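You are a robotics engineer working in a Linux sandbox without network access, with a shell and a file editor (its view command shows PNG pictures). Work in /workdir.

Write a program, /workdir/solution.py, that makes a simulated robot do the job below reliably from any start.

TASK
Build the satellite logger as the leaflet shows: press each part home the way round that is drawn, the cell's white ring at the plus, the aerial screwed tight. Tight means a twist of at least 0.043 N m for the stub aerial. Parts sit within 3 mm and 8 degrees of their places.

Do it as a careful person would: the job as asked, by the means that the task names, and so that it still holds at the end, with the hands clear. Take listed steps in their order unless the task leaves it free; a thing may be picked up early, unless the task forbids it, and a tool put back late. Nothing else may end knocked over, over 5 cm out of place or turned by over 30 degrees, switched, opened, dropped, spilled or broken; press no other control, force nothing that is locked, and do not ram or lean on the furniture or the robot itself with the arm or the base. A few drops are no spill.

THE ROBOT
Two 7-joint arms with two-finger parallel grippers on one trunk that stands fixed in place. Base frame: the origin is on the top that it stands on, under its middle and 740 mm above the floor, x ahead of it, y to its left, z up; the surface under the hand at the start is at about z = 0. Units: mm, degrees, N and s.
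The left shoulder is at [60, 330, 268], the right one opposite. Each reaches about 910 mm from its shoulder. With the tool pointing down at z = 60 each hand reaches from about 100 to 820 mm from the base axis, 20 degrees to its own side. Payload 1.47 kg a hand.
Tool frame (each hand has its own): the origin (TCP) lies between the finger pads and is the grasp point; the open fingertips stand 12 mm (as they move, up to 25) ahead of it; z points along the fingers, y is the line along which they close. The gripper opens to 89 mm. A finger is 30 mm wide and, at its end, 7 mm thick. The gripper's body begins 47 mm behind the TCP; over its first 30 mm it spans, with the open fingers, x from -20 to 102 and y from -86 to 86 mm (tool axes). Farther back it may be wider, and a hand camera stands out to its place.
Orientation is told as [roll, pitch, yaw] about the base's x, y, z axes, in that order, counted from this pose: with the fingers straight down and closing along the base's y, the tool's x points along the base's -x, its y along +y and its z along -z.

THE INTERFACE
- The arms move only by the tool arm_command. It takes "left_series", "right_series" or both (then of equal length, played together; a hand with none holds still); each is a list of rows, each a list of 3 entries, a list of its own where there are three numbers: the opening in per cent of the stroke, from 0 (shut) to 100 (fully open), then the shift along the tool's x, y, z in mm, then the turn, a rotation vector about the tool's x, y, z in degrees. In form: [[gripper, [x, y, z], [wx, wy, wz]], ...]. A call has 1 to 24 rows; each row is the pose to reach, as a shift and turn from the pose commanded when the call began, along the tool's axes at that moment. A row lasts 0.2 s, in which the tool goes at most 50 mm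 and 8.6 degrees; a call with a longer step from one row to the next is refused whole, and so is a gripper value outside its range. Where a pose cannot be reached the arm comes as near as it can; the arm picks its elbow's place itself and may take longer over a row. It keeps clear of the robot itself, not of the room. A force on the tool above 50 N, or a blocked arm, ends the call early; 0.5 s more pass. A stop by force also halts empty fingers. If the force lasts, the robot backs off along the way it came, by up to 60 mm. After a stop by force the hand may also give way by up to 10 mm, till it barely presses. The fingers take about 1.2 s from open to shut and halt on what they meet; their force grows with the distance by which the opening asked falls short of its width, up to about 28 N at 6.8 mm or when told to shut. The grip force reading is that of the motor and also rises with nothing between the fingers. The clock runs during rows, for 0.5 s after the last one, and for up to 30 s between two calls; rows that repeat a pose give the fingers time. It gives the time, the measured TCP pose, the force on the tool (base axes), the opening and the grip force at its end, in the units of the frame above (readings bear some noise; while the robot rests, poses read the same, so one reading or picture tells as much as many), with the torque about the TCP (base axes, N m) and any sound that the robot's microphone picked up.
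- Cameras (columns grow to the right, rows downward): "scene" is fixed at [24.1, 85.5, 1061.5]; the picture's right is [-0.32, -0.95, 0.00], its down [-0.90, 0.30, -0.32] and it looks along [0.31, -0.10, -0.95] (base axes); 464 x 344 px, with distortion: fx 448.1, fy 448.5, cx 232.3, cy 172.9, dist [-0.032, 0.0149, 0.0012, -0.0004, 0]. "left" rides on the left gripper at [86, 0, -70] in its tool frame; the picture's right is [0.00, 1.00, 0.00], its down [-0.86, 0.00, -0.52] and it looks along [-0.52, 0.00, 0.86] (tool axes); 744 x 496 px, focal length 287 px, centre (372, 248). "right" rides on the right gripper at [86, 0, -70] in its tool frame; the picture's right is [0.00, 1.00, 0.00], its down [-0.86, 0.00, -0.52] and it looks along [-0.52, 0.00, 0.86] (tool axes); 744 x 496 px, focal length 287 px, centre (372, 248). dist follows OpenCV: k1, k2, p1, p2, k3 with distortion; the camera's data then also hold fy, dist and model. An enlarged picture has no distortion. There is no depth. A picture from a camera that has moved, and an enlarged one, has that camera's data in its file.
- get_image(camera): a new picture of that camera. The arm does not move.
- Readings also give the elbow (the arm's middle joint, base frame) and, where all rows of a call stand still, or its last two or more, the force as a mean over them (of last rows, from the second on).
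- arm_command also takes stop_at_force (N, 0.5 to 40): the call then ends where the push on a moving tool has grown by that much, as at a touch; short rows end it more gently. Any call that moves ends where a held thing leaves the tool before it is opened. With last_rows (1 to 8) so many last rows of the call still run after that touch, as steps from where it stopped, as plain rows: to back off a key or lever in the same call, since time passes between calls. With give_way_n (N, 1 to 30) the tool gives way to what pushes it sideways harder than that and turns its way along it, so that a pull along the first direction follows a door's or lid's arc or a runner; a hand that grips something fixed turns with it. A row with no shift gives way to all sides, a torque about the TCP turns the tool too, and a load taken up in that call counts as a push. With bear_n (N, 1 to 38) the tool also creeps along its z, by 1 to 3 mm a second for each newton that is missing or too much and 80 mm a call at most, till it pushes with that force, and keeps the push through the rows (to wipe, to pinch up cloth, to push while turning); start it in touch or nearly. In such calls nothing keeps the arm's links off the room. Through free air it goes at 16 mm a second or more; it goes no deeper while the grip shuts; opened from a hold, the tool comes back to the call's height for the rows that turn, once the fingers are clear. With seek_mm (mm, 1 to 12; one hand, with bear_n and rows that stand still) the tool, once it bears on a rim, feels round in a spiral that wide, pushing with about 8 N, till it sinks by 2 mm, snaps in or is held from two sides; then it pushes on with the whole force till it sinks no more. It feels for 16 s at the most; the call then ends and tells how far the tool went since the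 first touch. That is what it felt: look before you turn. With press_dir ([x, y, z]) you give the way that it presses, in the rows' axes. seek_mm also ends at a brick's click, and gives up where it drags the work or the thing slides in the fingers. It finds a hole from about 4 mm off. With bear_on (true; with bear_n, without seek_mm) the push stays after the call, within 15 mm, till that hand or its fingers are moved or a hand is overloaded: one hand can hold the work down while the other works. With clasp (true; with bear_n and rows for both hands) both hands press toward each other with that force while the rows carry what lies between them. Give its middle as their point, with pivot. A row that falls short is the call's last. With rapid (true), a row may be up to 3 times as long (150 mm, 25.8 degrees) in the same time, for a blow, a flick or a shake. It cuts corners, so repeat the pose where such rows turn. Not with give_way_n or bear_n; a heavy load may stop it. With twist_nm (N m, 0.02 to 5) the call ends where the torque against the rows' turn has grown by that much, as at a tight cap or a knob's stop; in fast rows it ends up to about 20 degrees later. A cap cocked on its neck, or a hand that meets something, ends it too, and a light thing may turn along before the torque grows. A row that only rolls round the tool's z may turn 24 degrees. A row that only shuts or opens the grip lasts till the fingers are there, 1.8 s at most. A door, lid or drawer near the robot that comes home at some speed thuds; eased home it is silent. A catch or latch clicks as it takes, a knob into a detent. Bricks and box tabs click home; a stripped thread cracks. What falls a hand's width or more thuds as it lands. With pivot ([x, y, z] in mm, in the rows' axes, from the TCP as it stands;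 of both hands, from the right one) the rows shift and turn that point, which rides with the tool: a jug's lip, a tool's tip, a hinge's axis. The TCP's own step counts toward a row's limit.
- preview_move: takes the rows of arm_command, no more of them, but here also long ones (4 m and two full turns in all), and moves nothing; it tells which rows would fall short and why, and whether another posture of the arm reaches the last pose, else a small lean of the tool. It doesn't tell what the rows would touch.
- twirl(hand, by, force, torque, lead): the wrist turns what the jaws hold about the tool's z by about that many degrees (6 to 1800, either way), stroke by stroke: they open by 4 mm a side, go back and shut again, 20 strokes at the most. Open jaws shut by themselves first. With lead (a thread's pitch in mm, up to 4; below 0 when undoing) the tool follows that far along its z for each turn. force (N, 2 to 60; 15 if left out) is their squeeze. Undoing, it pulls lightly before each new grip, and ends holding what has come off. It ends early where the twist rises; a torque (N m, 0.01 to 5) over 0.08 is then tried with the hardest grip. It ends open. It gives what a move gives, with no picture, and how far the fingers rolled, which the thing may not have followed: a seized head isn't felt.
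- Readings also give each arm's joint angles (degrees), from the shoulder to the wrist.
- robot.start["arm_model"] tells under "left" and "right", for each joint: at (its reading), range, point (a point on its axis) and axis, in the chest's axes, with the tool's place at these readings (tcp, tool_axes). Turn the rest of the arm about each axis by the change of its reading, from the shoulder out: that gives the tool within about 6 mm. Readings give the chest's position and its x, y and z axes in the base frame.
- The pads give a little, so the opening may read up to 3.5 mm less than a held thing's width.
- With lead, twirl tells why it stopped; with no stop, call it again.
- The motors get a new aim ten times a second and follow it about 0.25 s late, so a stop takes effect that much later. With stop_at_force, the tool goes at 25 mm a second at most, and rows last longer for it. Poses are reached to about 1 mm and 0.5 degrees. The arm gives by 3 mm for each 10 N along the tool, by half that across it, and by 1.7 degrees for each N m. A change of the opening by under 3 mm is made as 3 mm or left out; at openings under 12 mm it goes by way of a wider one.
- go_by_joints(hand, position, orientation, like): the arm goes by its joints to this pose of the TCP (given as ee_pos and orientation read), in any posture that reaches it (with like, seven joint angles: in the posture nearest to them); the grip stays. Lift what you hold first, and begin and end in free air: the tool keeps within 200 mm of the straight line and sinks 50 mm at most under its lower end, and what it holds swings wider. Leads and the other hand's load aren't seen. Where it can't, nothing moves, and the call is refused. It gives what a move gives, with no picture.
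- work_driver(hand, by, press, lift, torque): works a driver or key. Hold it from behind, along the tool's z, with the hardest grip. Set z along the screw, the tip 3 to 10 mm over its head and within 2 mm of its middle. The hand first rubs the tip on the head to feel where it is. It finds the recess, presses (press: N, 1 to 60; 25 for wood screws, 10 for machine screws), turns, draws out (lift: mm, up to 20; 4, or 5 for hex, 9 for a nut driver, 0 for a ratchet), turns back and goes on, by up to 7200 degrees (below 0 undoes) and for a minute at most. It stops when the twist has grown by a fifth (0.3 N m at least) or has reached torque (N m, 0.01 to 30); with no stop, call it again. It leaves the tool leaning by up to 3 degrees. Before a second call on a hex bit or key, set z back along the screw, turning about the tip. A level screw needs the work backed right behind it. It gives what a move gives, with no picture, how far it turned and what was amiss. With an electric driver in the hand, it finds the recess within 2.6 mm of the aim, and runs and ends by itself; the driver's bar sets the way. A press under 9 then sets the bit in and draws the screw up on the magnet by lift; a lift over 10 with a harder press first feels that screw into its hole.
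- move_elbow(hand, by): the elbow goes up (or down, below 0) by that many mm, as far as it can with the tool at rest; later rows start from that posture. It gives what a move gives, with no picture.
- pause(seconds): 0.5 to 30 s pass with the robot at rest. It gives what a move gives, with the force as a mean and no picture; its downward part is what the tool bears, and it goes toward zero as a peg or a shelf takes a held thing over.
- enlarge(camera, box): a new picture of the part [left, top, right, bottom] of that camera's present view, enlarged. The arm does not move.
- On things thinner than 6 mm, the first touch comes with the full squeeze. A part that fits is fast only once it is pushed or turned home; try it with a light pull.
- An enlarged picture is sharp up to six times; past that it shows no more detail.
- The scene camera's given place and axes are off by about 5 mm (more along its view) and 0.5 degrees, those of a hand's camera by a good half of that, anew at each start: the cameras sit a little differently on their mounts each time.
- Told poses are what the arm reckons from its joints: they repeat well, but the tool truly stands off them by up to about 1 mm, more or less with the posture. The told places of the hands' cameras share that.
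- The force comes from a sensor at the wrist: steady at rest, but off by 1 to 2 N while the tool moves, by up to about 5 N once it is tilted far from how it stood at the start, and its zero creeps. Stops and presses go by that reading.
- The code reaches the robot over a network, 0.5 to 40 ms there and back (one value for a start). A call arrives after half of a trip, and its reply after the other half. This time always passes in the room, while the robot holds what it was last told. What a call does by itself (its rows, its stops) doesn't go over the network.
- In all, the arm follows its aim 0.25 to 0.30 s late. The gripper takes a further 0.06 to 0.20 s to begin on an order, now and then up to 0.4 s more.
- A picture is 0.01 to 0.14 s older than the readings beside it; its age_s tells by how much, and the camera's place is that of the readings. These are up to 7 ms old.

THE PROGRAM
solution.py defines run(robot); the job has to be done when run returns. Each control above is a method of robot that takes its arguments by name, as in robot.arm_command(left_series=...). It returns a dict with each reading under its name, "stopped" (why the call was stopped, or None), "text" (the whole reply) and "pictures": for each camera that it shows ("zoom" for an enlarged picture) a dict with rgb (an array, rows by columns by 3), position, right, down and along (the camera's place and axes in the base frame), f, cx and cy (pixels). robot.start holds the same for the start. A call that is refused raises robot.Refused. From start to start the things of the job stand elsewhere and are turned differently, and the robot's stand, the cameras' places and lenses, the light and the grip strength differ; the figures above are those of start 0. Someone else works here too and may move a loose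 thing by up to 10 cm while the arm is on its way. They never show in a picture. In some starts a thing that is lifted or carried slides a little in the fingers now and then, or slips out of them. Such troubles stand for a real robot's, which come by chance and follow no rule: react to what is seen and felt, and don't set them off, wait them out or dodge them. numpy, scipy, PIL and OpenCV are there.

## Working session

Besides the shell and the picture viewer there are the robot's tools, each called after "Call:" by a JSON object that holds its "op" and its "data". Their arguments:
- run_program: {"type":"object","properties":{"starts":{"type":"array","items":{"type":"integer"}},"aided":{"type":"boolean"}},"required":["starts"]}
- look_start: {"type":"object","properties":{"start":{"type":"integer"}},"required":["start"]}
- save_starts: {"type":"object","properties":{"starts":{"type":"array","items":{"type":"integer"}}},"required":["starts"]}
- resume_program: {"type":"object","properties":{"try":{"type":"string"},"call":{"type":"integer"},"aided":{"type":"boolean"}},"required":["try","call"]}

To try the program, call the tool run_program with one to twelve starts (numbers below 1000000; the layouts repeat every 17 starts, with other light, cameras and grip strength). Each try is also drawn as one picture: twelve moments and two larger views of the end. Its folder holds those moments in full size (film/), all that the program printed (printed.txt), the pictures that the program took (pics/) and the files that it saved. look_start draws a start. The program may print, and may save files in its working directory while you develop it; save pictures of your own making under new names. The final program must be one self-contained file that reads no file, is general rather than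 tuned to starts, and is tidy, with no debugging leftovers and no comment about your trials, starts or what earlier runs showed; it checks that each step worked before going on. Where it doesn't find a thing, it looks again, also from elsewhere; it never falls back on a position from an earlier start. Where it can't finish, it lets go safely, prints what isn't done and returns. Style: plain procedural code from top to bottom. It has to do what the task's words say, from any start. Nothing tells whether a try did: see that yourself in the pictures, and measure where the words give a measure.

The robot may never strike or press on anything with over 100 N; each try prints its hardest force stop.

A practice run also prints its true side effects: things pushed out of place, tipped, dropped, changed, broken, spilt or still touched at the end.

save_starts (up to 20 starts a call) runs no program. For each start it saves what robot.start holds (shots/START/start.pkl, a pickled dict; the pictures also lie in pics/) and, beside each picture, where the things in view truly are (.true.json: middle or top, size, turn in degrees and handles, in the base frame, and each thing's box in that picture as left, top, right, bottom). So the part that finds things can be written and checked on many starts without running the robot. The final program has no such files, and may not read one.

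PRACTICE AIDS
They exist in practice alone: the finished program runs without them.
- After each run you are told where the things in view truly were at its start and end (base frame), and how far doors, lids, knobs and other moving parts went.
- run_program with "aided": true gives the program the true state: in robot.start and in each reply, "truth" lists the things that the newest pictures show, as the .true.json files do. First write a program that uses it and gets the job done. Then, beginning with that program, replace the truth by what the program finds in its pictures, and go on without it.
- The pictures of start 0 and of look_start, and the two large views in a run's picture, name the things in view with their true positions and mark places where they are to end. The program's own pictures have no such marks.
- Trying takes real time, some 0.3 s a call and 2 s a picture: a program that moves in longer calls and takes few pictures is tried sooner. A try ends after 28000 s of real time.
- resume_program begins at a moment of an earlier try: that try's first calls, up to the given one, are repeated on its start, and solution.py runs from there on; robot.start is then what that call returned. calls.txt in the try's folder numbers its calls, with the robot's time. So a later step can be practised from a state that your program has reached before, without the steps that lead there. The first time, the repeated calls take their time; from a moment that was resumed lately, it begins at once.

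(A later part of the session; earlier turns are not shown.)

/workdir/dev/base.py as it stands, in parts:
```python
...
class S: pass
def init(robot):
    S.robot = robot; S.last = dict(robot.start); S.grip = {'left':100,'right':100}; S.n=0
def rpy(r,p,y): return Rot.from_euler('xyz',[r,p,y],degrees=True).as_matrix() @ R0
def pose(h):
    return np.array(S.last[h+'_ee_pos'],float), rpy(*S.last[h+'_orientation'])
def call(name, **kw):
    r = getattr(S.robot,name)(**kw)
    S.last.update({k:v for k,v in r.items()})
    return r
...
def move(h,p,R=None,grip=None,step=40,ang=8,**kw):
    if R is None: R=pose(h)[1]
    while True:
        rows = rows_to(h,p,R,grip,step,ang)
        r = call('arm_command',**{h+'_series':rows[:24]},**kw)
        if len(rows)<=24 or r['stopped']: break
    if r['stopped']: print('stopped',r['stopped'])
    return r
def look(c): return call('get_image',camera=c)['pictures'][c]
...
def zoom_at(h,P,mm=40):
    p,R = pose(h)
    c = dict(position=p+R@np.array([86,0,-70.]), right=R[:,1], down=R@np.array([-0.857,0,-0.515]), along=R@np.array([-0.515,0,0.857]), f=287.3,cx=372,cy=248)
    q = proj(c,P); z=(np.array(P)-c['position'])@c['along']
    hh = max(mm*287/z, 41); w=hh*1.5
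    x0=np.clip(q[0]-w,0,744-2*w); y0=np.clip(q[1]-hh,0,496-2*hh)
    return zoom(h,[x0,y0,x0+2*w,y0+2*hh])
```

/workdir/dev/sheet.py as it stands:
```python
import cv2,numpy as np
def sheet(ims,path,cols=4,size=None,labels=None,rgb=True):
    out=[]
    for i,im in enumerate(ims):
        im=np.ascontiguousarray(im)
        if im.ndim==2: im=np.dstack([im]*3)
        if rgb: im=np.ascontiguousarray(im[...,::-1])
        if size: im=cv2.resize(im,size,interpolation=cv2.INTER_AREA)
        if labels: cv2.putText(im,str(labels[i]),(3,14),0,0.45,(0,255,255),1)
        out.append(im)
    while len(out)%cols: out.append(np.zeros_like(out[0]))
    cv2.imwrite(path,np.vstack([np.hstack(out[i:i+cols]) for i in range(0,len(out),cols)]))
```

View /workdir/tmp/a.png

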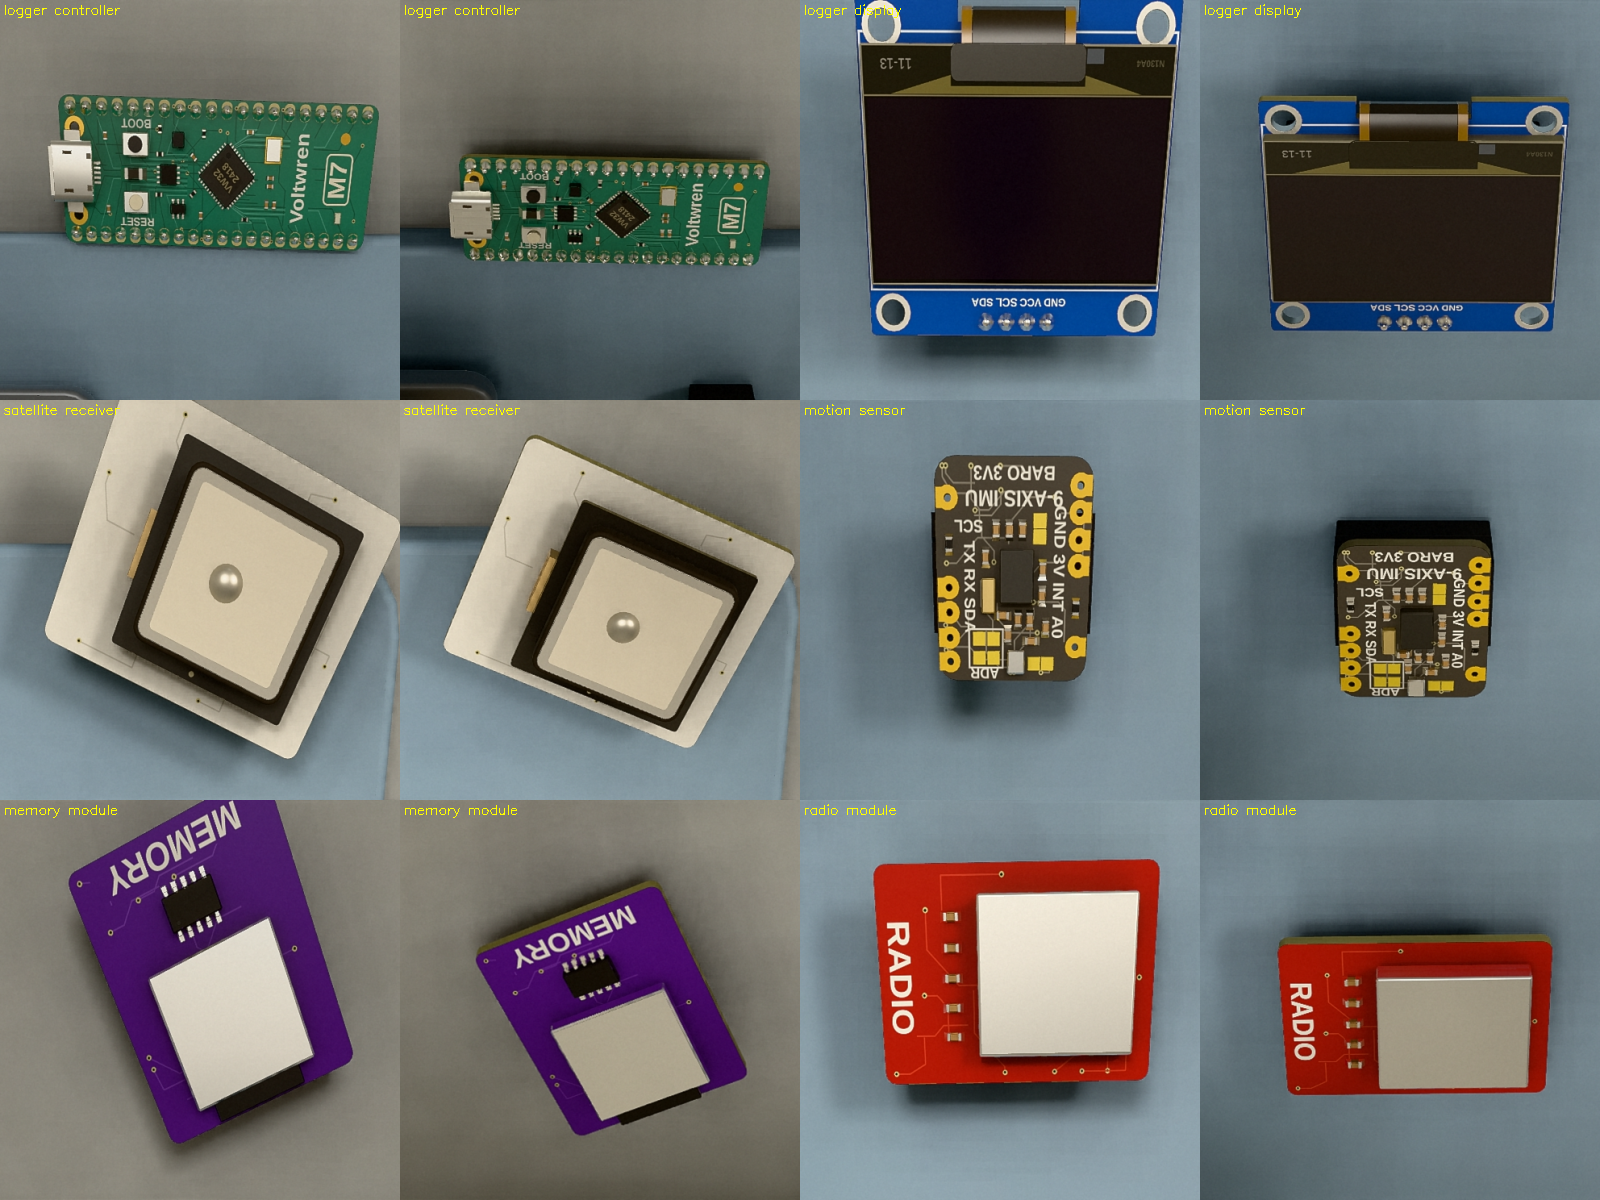

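View /workdir/tmp/b.png

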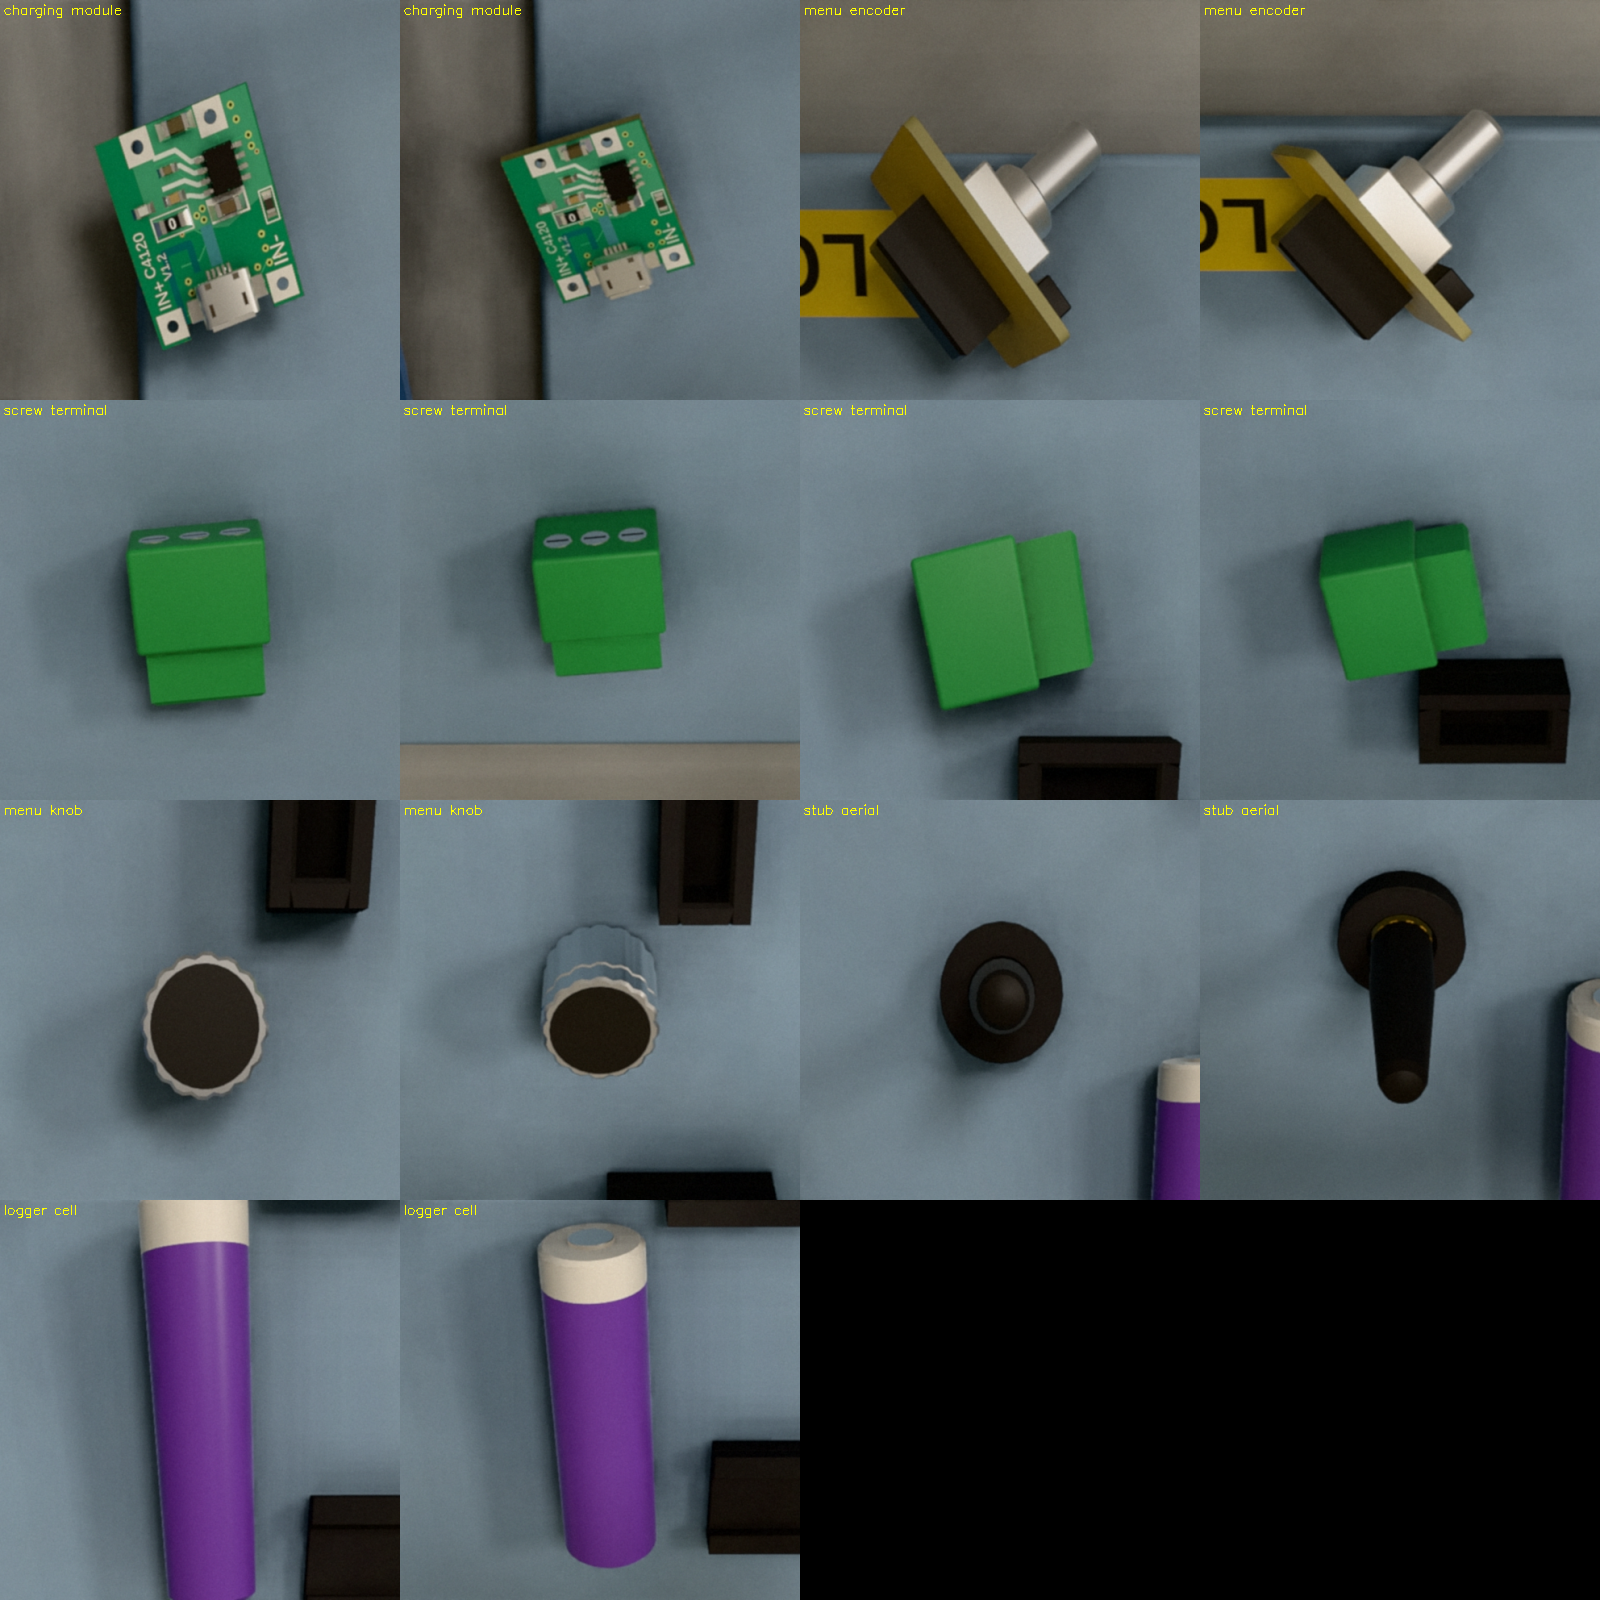

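```bash
cd /workdir; cat > dev/carr.py <<'EOF'
def run(robot):
    init(robot)
    out=[]
    h='left'
    move('right',[350,-400,250])
    def shot(p,R,pts,mm):
        move(h,p,R)
        for P in pts:
            im=zoom_at(h,P,mm) if P is not None else look(h)
            out.append((pose(h),im))
    shot([400,-68,200],rpy(0,0,0),[None,[308,-68,25]],95)
    shot([330,-68,150],rpy(0,31,0),[None,[308,-68,25]],95)
    for x in (270,345):
        for y in (15,-68,-150):
            shot([x+50,y,100],rpy(0,0,0),[[x,y,30]],40)
    for x in (270,345):
        for y in (15,-68,-150):
            shot([x-10,y,75],rpy(0,0,0),[[x,y,30]],32)
    pickle.dump(out,open('carr.pkl','wb'))
EOF
cat dev/base.py dev/carr.py > solution.py
```

```text
(no output)
```

Call:
{"op": "run_program", "data": {"starts": [0]}}

```text
start 0: the program ran to its end; ended at 25 s after 31 calls; force stops 0; side effects: none; picture: runs/005_start0/film.png
truly, at the start (base frame, mm): carrier board middle [308.0, -68.0, 29.0], turned -90.0 degrees; logger controller middle [189.0, 85.0, 6.0], turned 179.0 degrees; logger display middle [253.0, 177.0, 18.0], turned -90.0 degrees; satellite receiver middle [202.0, 298.0, 16.0], turned -24.0 degrees; motion sensor middle [333.0, 107.0, 18.0], turned -90.0 degrees; memory module middle [149.0, -5.0, 6.0], turned -66.0 degrees; radio module middle [272.0, 291.0, 15.0], turned 1.0 degrees; charging module middle [363.0, -449.0, 14.0], turned 110.0 degrees; menu encoder middle [206.0, -354.0, 16.0], turned 129.0 degrees; screw terminal middle [447.0, -216.0, 15.0], turned -85.0 degrees; screw terminal middle [233.0, -256.0, 15.0], turned 12.0 degrees; menu knob middle [278.0, -327.0, 16.0], turned 32.0 degrees; stub aerial middle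 [323.0, -383.0, 36.0], turned -90.0 degrees; logger cell middle [367.0, -337.0, 17.0], turned -177.0 degrees; logger work board middle [338.0, -68.0, 9.0], turned -90.0 degrees; leaflet middle [608.0, -62.0, 133.0], turned -89.0 degrees
truly, at the end (base frame, mm): carrier board middle [308.0, -68.0, 29.0], turned -90.0 degrees; logger controller middle [189.0, 85.0, 6.0], turned 179.0 degrees; logger display middle [253.0, 177.0, 18.0], turned -90.0 degrees; motion sensor middle [333.0, 107.0, 18.0], turned -90.0 degrees; memory module middle [149.0, -5.0, 6.0], turned -66.0 degrees; charging module middle [363.0, -449.0, 14.0], turned 110.0 degrees; menu encoder middle [206.0, -354.0, 16.0], turned 129.0 degrees; screw terminal middle [447.0, -216.0, 15.0], turned -85.0 degrees; screw terminal middle [233.0, -256.0, 15.0], turned 12.0 degrees; menu knob middle [278.0, -327.0, 16.0], turned 32.0 degrees; stub aerial middle [323.0, -383.0, 36.0], turned -90.0 degrees; logger cell middle [367.0, -337.0, 17.0], turned -177.0 degrees; logger work board middle [338.0, -68.0, 9.0], turned -90.0 degrees; blue work t-shirt middle [351.0, -577.0, 44.0], its own corners (two of the hem, then the upper outer ends) [[343.0, -483.0, 3.0], [370.0, -588.0, 2.0], [222.0, -496.0, 12.0], [410.0, -508.0, 1.0]], the middle of its top edge [319.0, -687.0, 5.0], 12% lying open; leaflet middle [608.0, -62.0, 133.0], turned -89.0 degrees
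```

```bash
cd /workdir; python3 -c "
import sys; sys.path.insert(0,'dev')
from sheet import *; import pickle
o=pickle.load(open('runs/005_start0/carr.pkl','rb'))
I=[x[1]['rgb'][::-1,::-1] for x in o]
sheet(I[:4],'tmp/a.png',2); sheet([I[k] for k in (7,8,9,4,5,6)],'tmp/b.png',3,(620,413))
"
```

```text
(no output)
```

View /workdir/tmp/a.png

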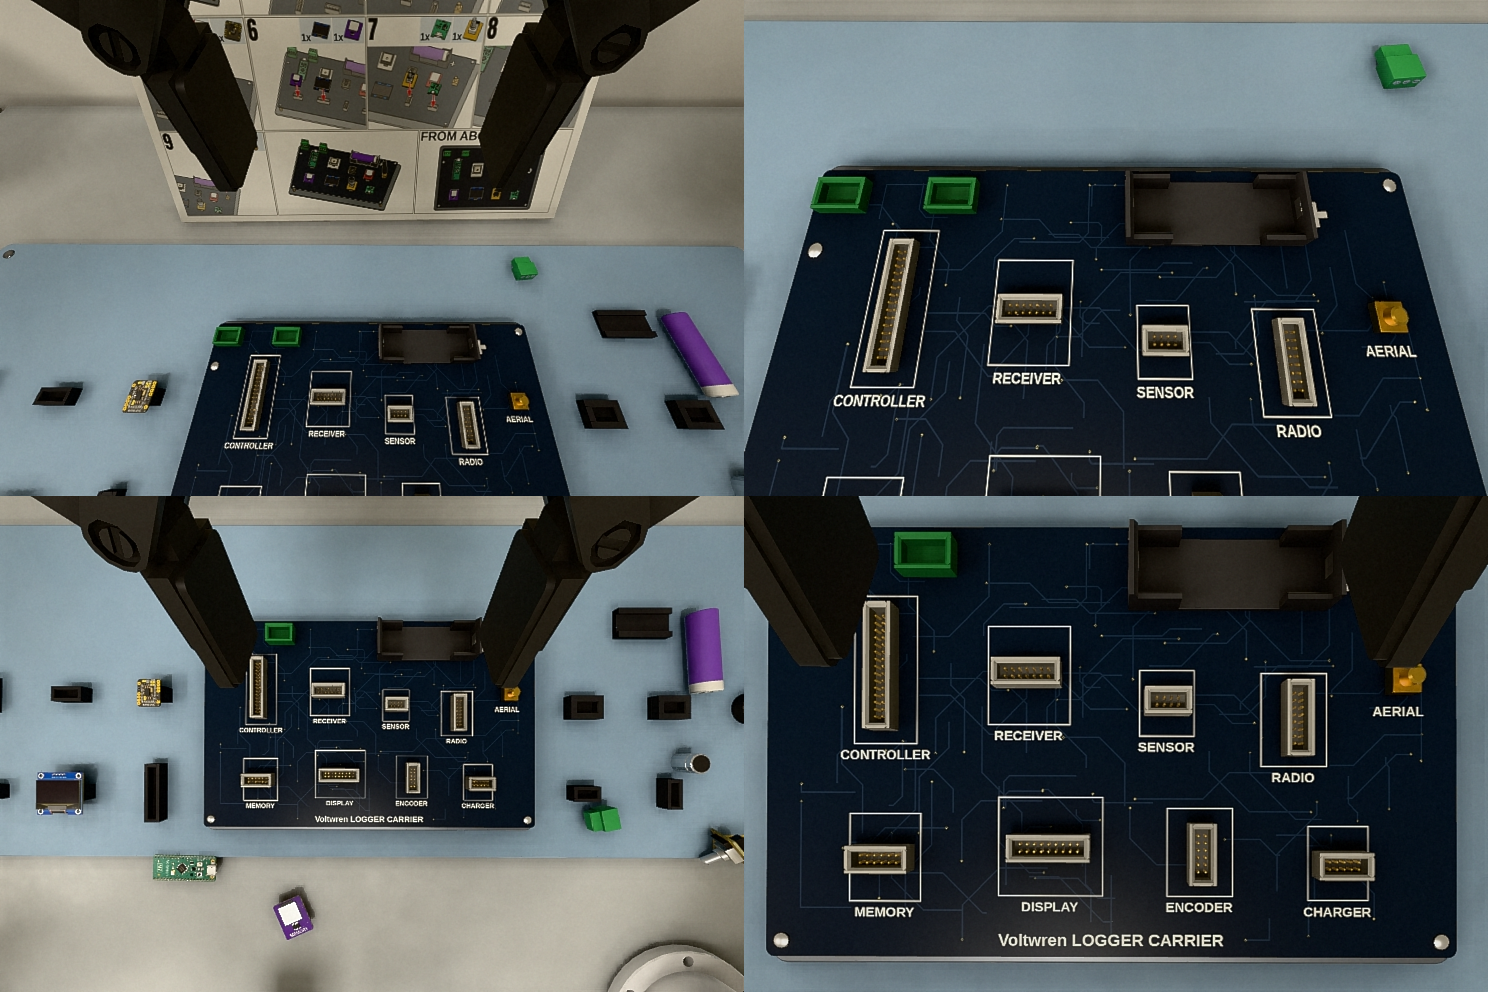

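View /workdir/tmp/b.png

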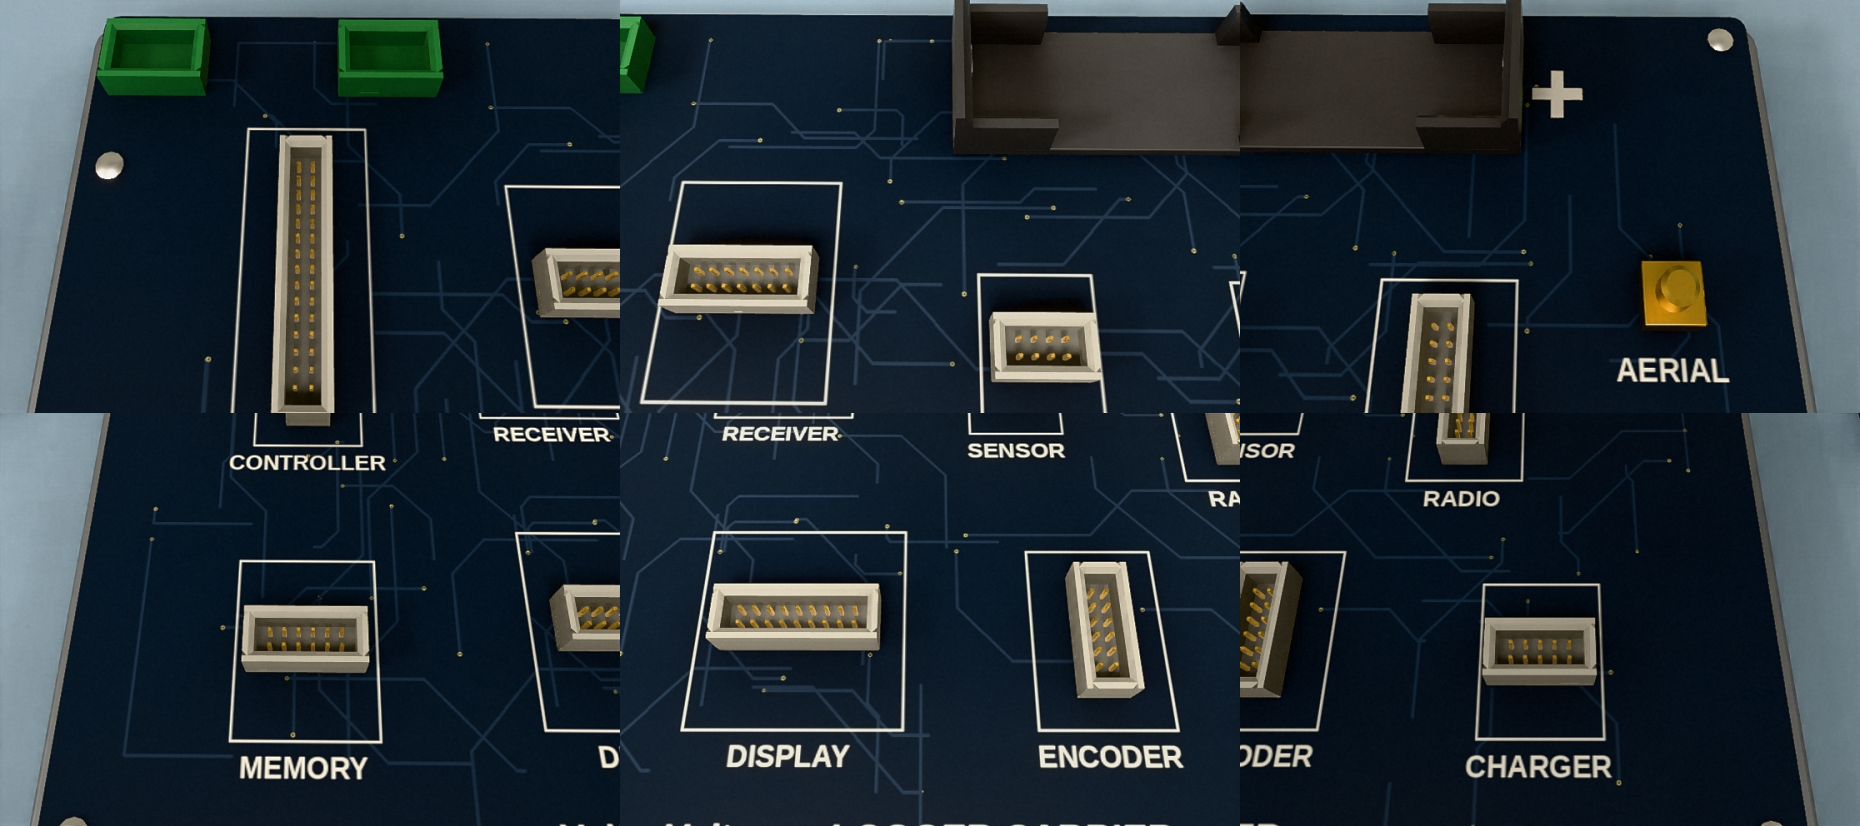

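```bash
cd /workdir; cat > dev/grip.py <<'EOF'
def run(robot):
    init(robot)
    out=[]
    move('right',[350,-250,150],rpy(0,0,0))
    move('left',[350,100,250],rpy(0,0,-90))
    R=Rot.from_euler('x',-80,degrees=True).as_matrix()@rpy(0,0,-90)
    move('left',[350,0,110],R)
    print(pose('left'))
    for yaw in (0,90):
        for g in (100,50,25,0):
            move('right',[350,-250,150],rpy(0,0,yaw),grip=g)
            call('arm_command',right_series=[[g,[0,0,0],[0,0,0]]]*5)
            print(g,S.last['right_width'],S.last['right_ee_pos'])
            if g==100: out.append((pose('right'),S.last['right_width'],look('left')))
            out.append((pose('right'),S.last['right_width'],zoom_at('left',[350,-250,195],85)))
            if yaw==0: out.append((pose('right'),S.last['right_width'],look('right')))
    pickle.dump(out,open('grip.pkl','wb'))
EOF
cat dev/base.py dev/grip.py > solution.py; python3 -c "
import pickle
for i in range(17):
    d=pickle.load(open(f'shots/{i}/start.pkl','rb'))
    print(i,[(c,p['f'],p['cx'],p['cy'],'dist' in p, p['rgb'].shape[:2]) for c,p in d['pictures'].items()], d['left_orientation'],d['right_orientation'], d['chest position'])
" | cut -c1-250 | head -8
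```

```text
0 [('scene', 448.1, 232.3, 172.9, True, (344, 464)), ('right', 287.3, 372.0, 248.0, False, (496, 744)), ('left', 287.3, 372.0, 248.0, False, (496, 744))] [0.0, -0.1, 0.0] [0.0, -0.1, 0.0] [0.1, 0.1, 268.0]
1 [('scene', 425.0, 232.3, 172.9, True, (344, 464)), ('right', 287.3, 372.0, 248.0, False, (496, 744)), ('left', 287.3, 372.0, 248.0, False, (496, 744))] [0.0, -0.1, 0.2] [0.0, 0.0, 0.0] [-0.0, 0.0, 267.9]
2 [('scene', 424.3, 232.3, 172.9, True, (344, 464)), ('right', 287.3, 372.0, 248.0, False, (496, 744)), ('left', 287.3, 372.0, 248.0, False, (496, 744))] [0.0, 0.0, 0.1] [0.0, 0.0, 0.1] [0.0, 0.1, 267.9]
3 [('scene', 351.7, 232.3, 172.9, True, (344, 464)), ('right', 287.3, 372.0, 248.0, False, (496, 744)), ('left', 287.3, 372.0, 248.0, False, (496, 744))] [0.0, 0.0, 0.1] [0.0, 0.0, 0.1] [-0.1, 0.0, 268.1]
4 [('scene', 409.1, 232.3, 172.9, True, (344, 464)), ('right', 287.3, 372.0, 248.0, False, (496, 744)), ('left', 287.3, 372.0, 248.0, False, (496, 744))] [0.0, 0.0, 0.0] [0.0, 0.1, -0.1] [0.1, 0.1, 268.0]
5 [('scene', 448.1, 232.3, 172.9, True, (344, 464)), ('right', 287.3, 372.0, 248.0, False, (496, 744)), ('left', 287.3, 372.0, 248.0, False, (496, 744))] [0.0, 0.0, 0.1] [0.0, 0.0, 0.0] [-0.1, 0.0, 267.9]
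6 [('scene', 437.4, 232.3, 172.9, True, (344, 464)), ('right', 287.3, 372.0, 248.0, False, (496, 744)), ('left', 287.3, 372.0, 248.0, False, (496, 744))] [0.0, -0.1, 0.1] [0.0, 0.1, 0.0] [-0.1, -0.1, 267.9]
7 [('scene', 424.3, 232.3, 172.9, True, (344, 464)), ('right', 287.3, 372.0, 248.0, False, (496, 744)), ('left', 287.3, 372.0, 248.0, False, (496, 744))] [0.0, 0.1, -0.1] [0.0, 0.0, 0.0] [0.1, 0.1, 268.0]
```

Call:
{"op": "run_program", "data": {"starts": [0], "aided": true}}

```text
start 0: the program ran to its end; ended at 30 s after 33 calls; force stops 0; side effects: none; picture: runs/006_start0/film.png
truly, at the start (base frame, mm): carrier board middle [308.0, -68.0, 29.0], turned -90.0 degrees; logger controller middle [189.0, 85.0, 6.0], turned 179.0 degrees; logger display middle [253.0, 177.0, 18.0], turned -90.0 degrees; satellite receiver middle [202.0, 298.0, 16.0], turned -24.0 degrees; motion sensor middle [333.0, 107.0, 18.0], turned -90.0 degrees; memory module middle [149.0, -5.0, 6.0], turned -66.0 degrees; radio module middle [272.0, 291.0, 15.0], turned 1.0 degrees; charging module middle [363.0, -449.0, 14.0], turned 110.0 degrees; menu encoder middle [206.0, -354.0, 16.0], turned 129.0 degrees; screw terminal middle [447.0, -216.0, 15.0], turned -85.0 degrees; screw terminal middle [233.0, -256.0, 15.0], turned 12.0 degrees; menu knob middle [278.0, -327.0, 16.0], turned 32.0 degrees; stub aerial middle [323.0, -383.0, 36.0], turned -90.0 degrees; logger cell middle [367.0, -337.0, 17.0], turned -177.0 degrees; logger work board middle [338.0, -68.0, 9.0], turned -90.0 degrees; leaflet middle [608.0, -62.0, 133.0], turned -89.0 degrees
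truly, at the end (base frame, mm): carrier board middle [308.0, -68.0, 29.0], turned -90.0 degrees; logger controller middle [189.0, 85.0, 6.0], turned 179.0 degrees; logger display middle [253.0, 177.0, 18.0], turned -90.0 degrees; satellite receiver middle [202.0, 298.0, 16.0], turned -24.0 degrees; motion sensor middle [333.0, 107.0, 18.0], turned -90.0 degrees; memory module middle [149.0, -5.0, 6.0], turned -66.0 degrees; radio module middle [272.0, 291.0, 15.0], turned 1.0 degrees; charging module middle [363.0, -449.0, 14.0], turned 110.0 degrees; menu encoder middle [206.0, -354.0, 16.0], turned 129.0 degrees; screw terminal middle [447.0, -216.0, 15.0], turned -85.0 degrees; screw terminal middle [233.0, -256.0, 15.0], turned 12.0 degrees; menu knob middle [278.0, -327.0, 16.0], turned 32.0 degrees; stub aerial middle [323.0, -383.0, 36.0], turned -90.0 degrees; logger cell middle [367.0, -337.0, 17.0], turned -177.0 degrees; logger work board middle [338.0, -68.0, 9.0], turned -90.0 degrees; leaflet middle [608.0, -62.0, 133.0], turned -89.0 degrees
(array([349.2,  74. , 214.8]), array([[-6.55186408e-03,  9.99975631e-01,  2.41061661e-03],
       [ 9.38470152e-01,  6.98126030e-03, -3.45289784e-01],
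       [-3.45298199e-01,  2.77555756e-17, -9.38493023e-01]]))
100 88.8 [349.9, -250.3, 149.8]
50 44.9 [350.0, -250.0, 150.7]
25 22.1 [350.1, -249.9, 149.6]
0 0.0 [350.1, -249.9, 149.6]
100 88.8 [348.9, -249.3, 150.9]
50 44.6 [349.1, -248.2, 150.7]
25 22.4 [348.3, -248.0, 151.8]
0 0.0 [347.8, -247.1, 152.0]
```

```bash
cd /workdir; python3 -c "
import sys; sys.path.insert(0,'dev')
from sheet import *; import pickle
o=pickle.load(open('runs/006_start0/grip.pkl','rb'))
I=[x[2]['rgb'][::-1,::-1] for x in o]
print(len(I))
sheet([I[k] for k in (0,1,5,9,10,12,2,6,8)],'tmp/a.png',3,(620,413))
"; cat runs/006_start0/calls.txt | head -8
```

```text
14
1 1.4 s arm_command
2 4.5 s arm_command
3 5.7 s arm_command
4 6.4 s arm_command
5 8.0 s arm_command
6 8.0 s get_image
7 8.0 s enlarge
8 8.0 s get_image
```

View /workdir/tmp/a.png

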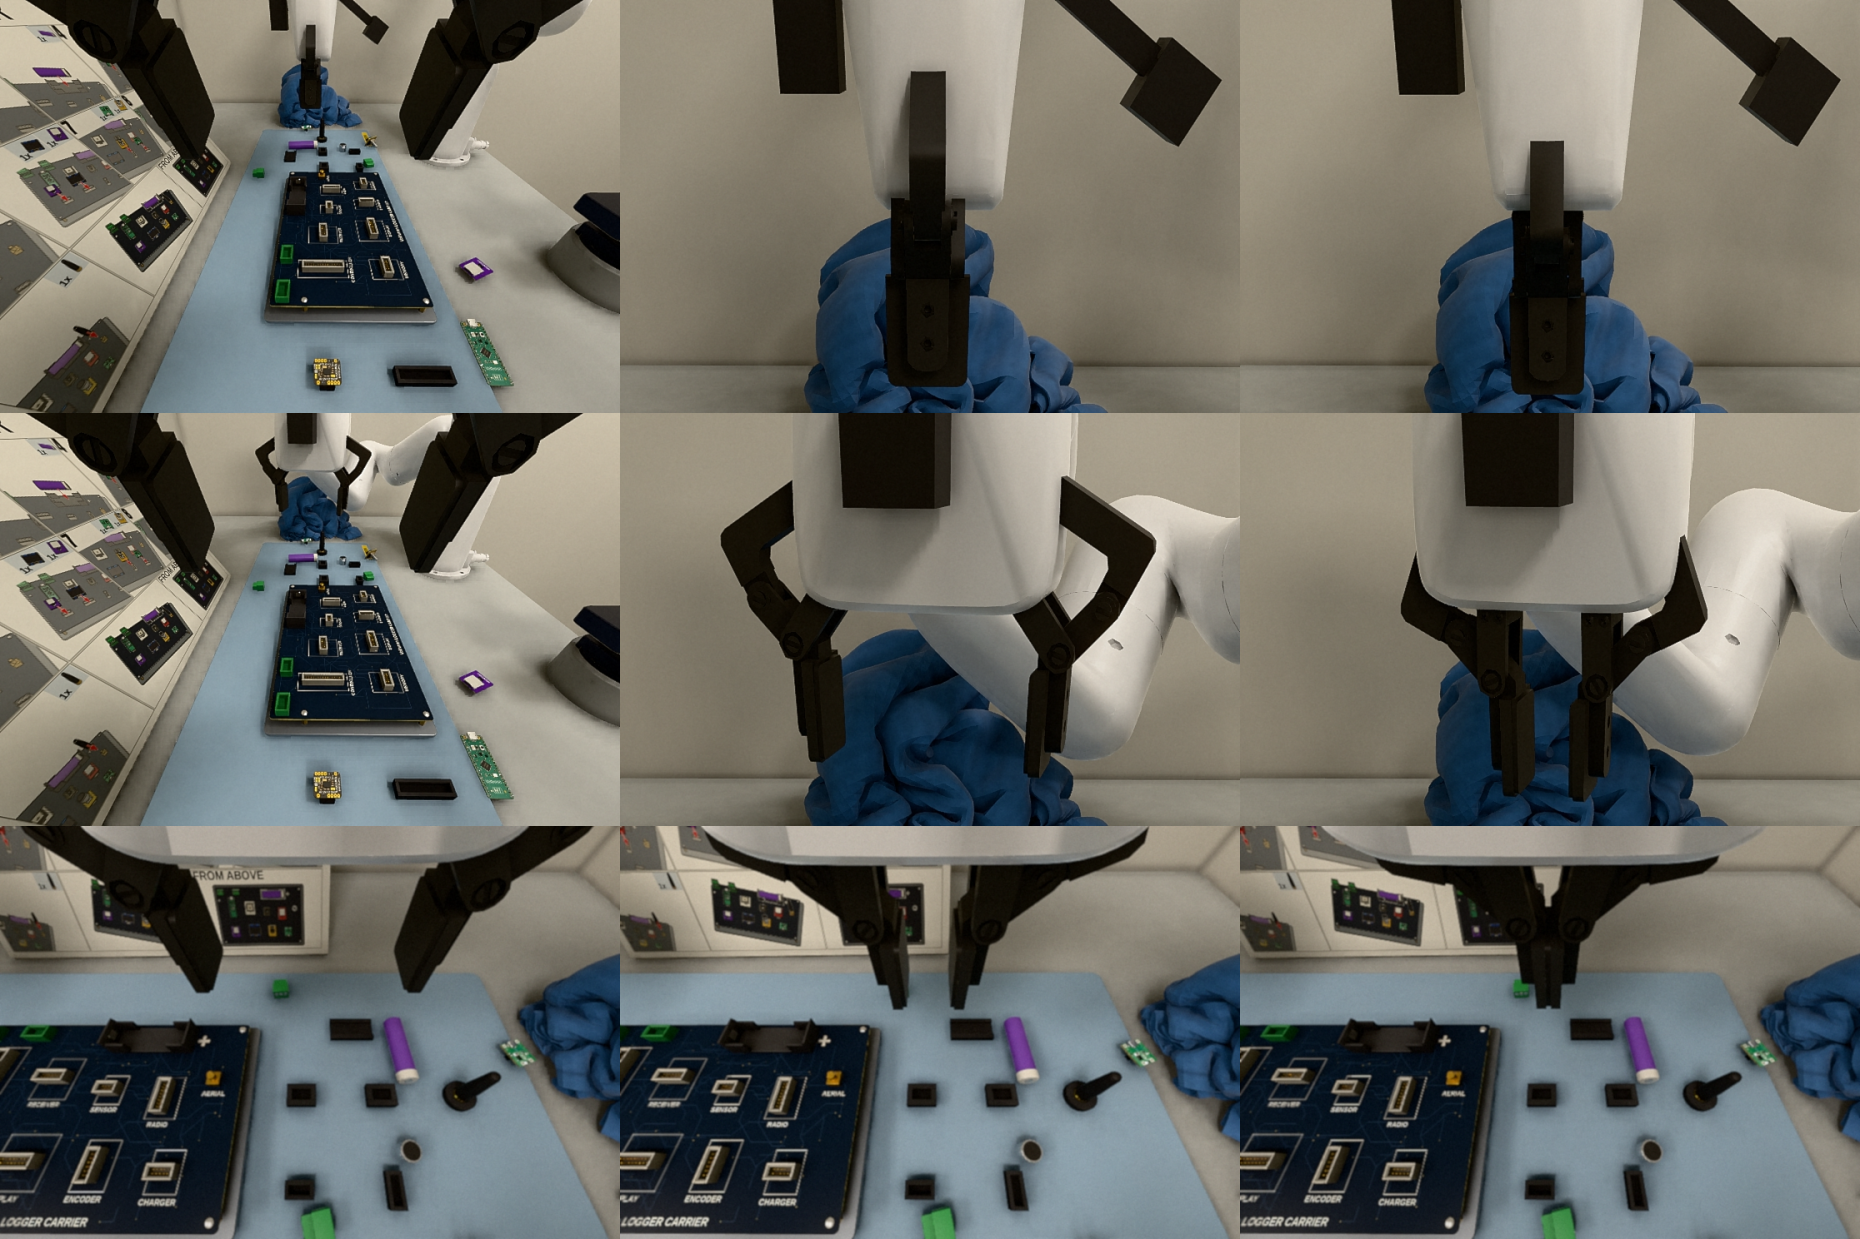

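```bash
cd /workdir; cat >> dev/sheet.py <<'EOF'
def proj(c,P):
    d=np.asarray(P,float)-c['position']; z=d@c['along']
    return np.stack([c['cx']+c['f']*(d@c['right'])/z, c['cy']+c['f']*(d@c['down'])/z],-1)
def rect(c,O,U,V,ur,vr,s,grid=10,lab=1,off=0.0):
    """picture resampled on plane O+u*U+v*V; u to the right, v down"""
    u=np.arange(ur[0],ur[1],1/s); v=np.arange(vr[0],vr[1],1/s)
    P=np.asarray(O,float)+u[None,:,None]*np.asarray(U,float)+v[:,None,None]*np.asarray(V,float)
    q=(proj(c,P)-off).astype(np.float32)
    im=cv2.remap(c['rgb'],q[...,0],q[...,1],cv2.INTER_LINEAR).copy()
    if grid:
        o=im.copy()
        for a in np.arange(np.ceil(ur[0]/grid)*grid,ur[1],grid):
            x=int(round((a-ur[0])*s)); cv2.line(o,(x,0),(x,im.shape[0]),(255,255,0) if a else (255,0,0),1)
        for a in np.arange(np.ceil(vr[0]/grid)*grid,vr[1],grid):
            y=int(round((a-vr[0])*s)); cv2.line(o,(0,y),(im.shape[1],y),(255,255,0) if a else (255,0,0),1)
        im=cv2.addWeighted(im,0.7,o,0.3,0)
        for a in np.arange(np.ceil(ur[0]/grid/lab)*grid*lab,ur[1],grid*lab):
            cv2.putText(im,'%g'%a,(int((a-ur[0])*s)+1,im.shape[0]-3),0,0.35,(255,255,255),1)
        for a in np.arange(np.ceil(vr[0]/grid/lab)*grid*lab,vr[1],grid*lab):
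            cv2.putText(im,'%g'%a,(1,int((a-vr[0])*s)-1),0,0.35,(255,255,255),1)
    return im
def gam(im,g=0.6): return (255*(im/255.)**g).astype(np.uint8)
EOF
python3 -c "
import sys; sys.path.insert(0,'dev')
from sheet import *; import pickle
o=pickle.load(open('runs/006_start0/grip.pkl','rb'))
I=[]
for k,dy in ((0,0),(5,15),(10,0),(12,0)):
    (p,R),w,c=o[k]; c=dict(c); c['rgb']=gam(c['rgb'])
    U=R[:,0] if k<9 else R[:,1]
    I.append(rect(c,p+[0,dy,0],U,R[:,2],(-90,120),(-130,40),4,10,2))
sheet(I,'tmp/a.png',2)
"
```

```text
(no output)
```

View /workdir/tmp/a.png

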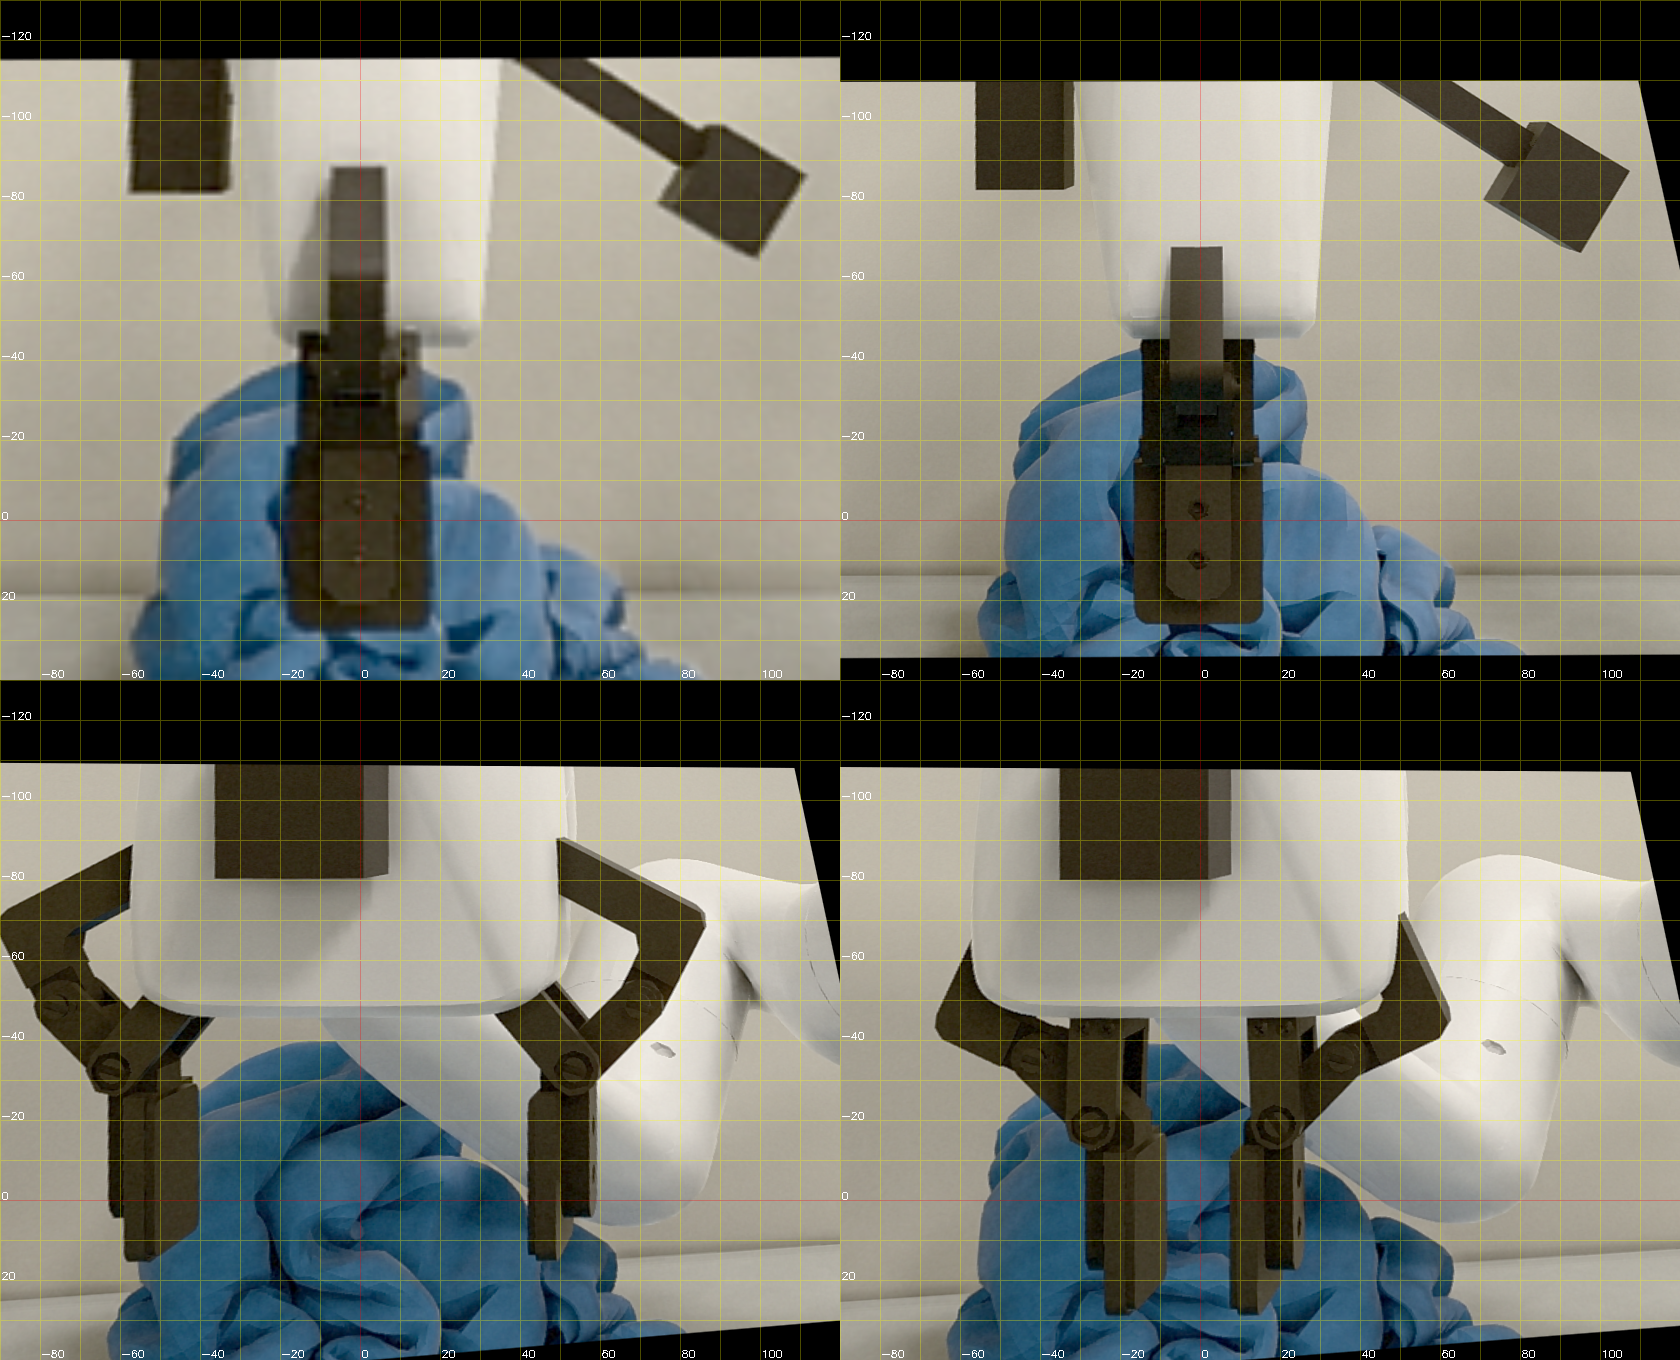

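```bash
cd /workdir; cat > dev/t1.py <<'EOF'
def run(robot):
    init(robot)
    out=[]
    def show(tag,h,p): print(tag, np.round(pose(h)[0]-p,1), S.last[h+'_orientation'], S.last[h+'_joint angles'], S.last[h+'_wrist_force'], S.last['t'])
    move('left',[330,330,250])
    h='right'; p=np.array([350,-250,150.])
    move(h,p,rpy(0,0,90)); show('move',h,p)
    for k in range(3):
        call('arm_command',right_series=[[100,[0,0,0],[0,0,0]]]); show('zero',h,p)
    call('pause',seconds=2); show('pause',h,p)
    for k in range(3):
        move(h,p,rpy(0,0,90)); show('corr',h,p)
    for k in range(3):
        call('arm_command',right_series=[[100,[0.3,0,0],[0,0,0]]]); show('x+.3',h,p)
    for k in range(3):
        call('arm_command',right_series=[[100,[-0.3,0,0],[0,0,0]]]); show('x-.3',h,p)
    for g in (50,25,100):
        call('arm_command',right_series=[[g,[0,0,0],[0,0,0]]]); show('grip %s'%S.last['right_width'],h,p)
    for h in ('right','left'):
        for yaw in (0,60,120,-60) if h=='right' else (0,-60,-120,60):
            for back,z in ((40,190),(10,120)):
                R=rpy(0,0,yaw)
                p=np.array([308,-68,z])-R[:,0]*back
                move(h,p,R); show('view',h,p)
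                move(h,p,R); show('   c',h,p)
                out.append((h,pose(h),zoom_at(h,[308,-68,25],85 if z>150 else 55)))
        move(h,[330,330 if h=='left' else -330,250],rpy(0,0,0))
    pickle.dump(out,open('cal.pkl','wb'))
EOF
cat dev/base.py dev/t1.py > solution.py
```

```text
(no output)
```

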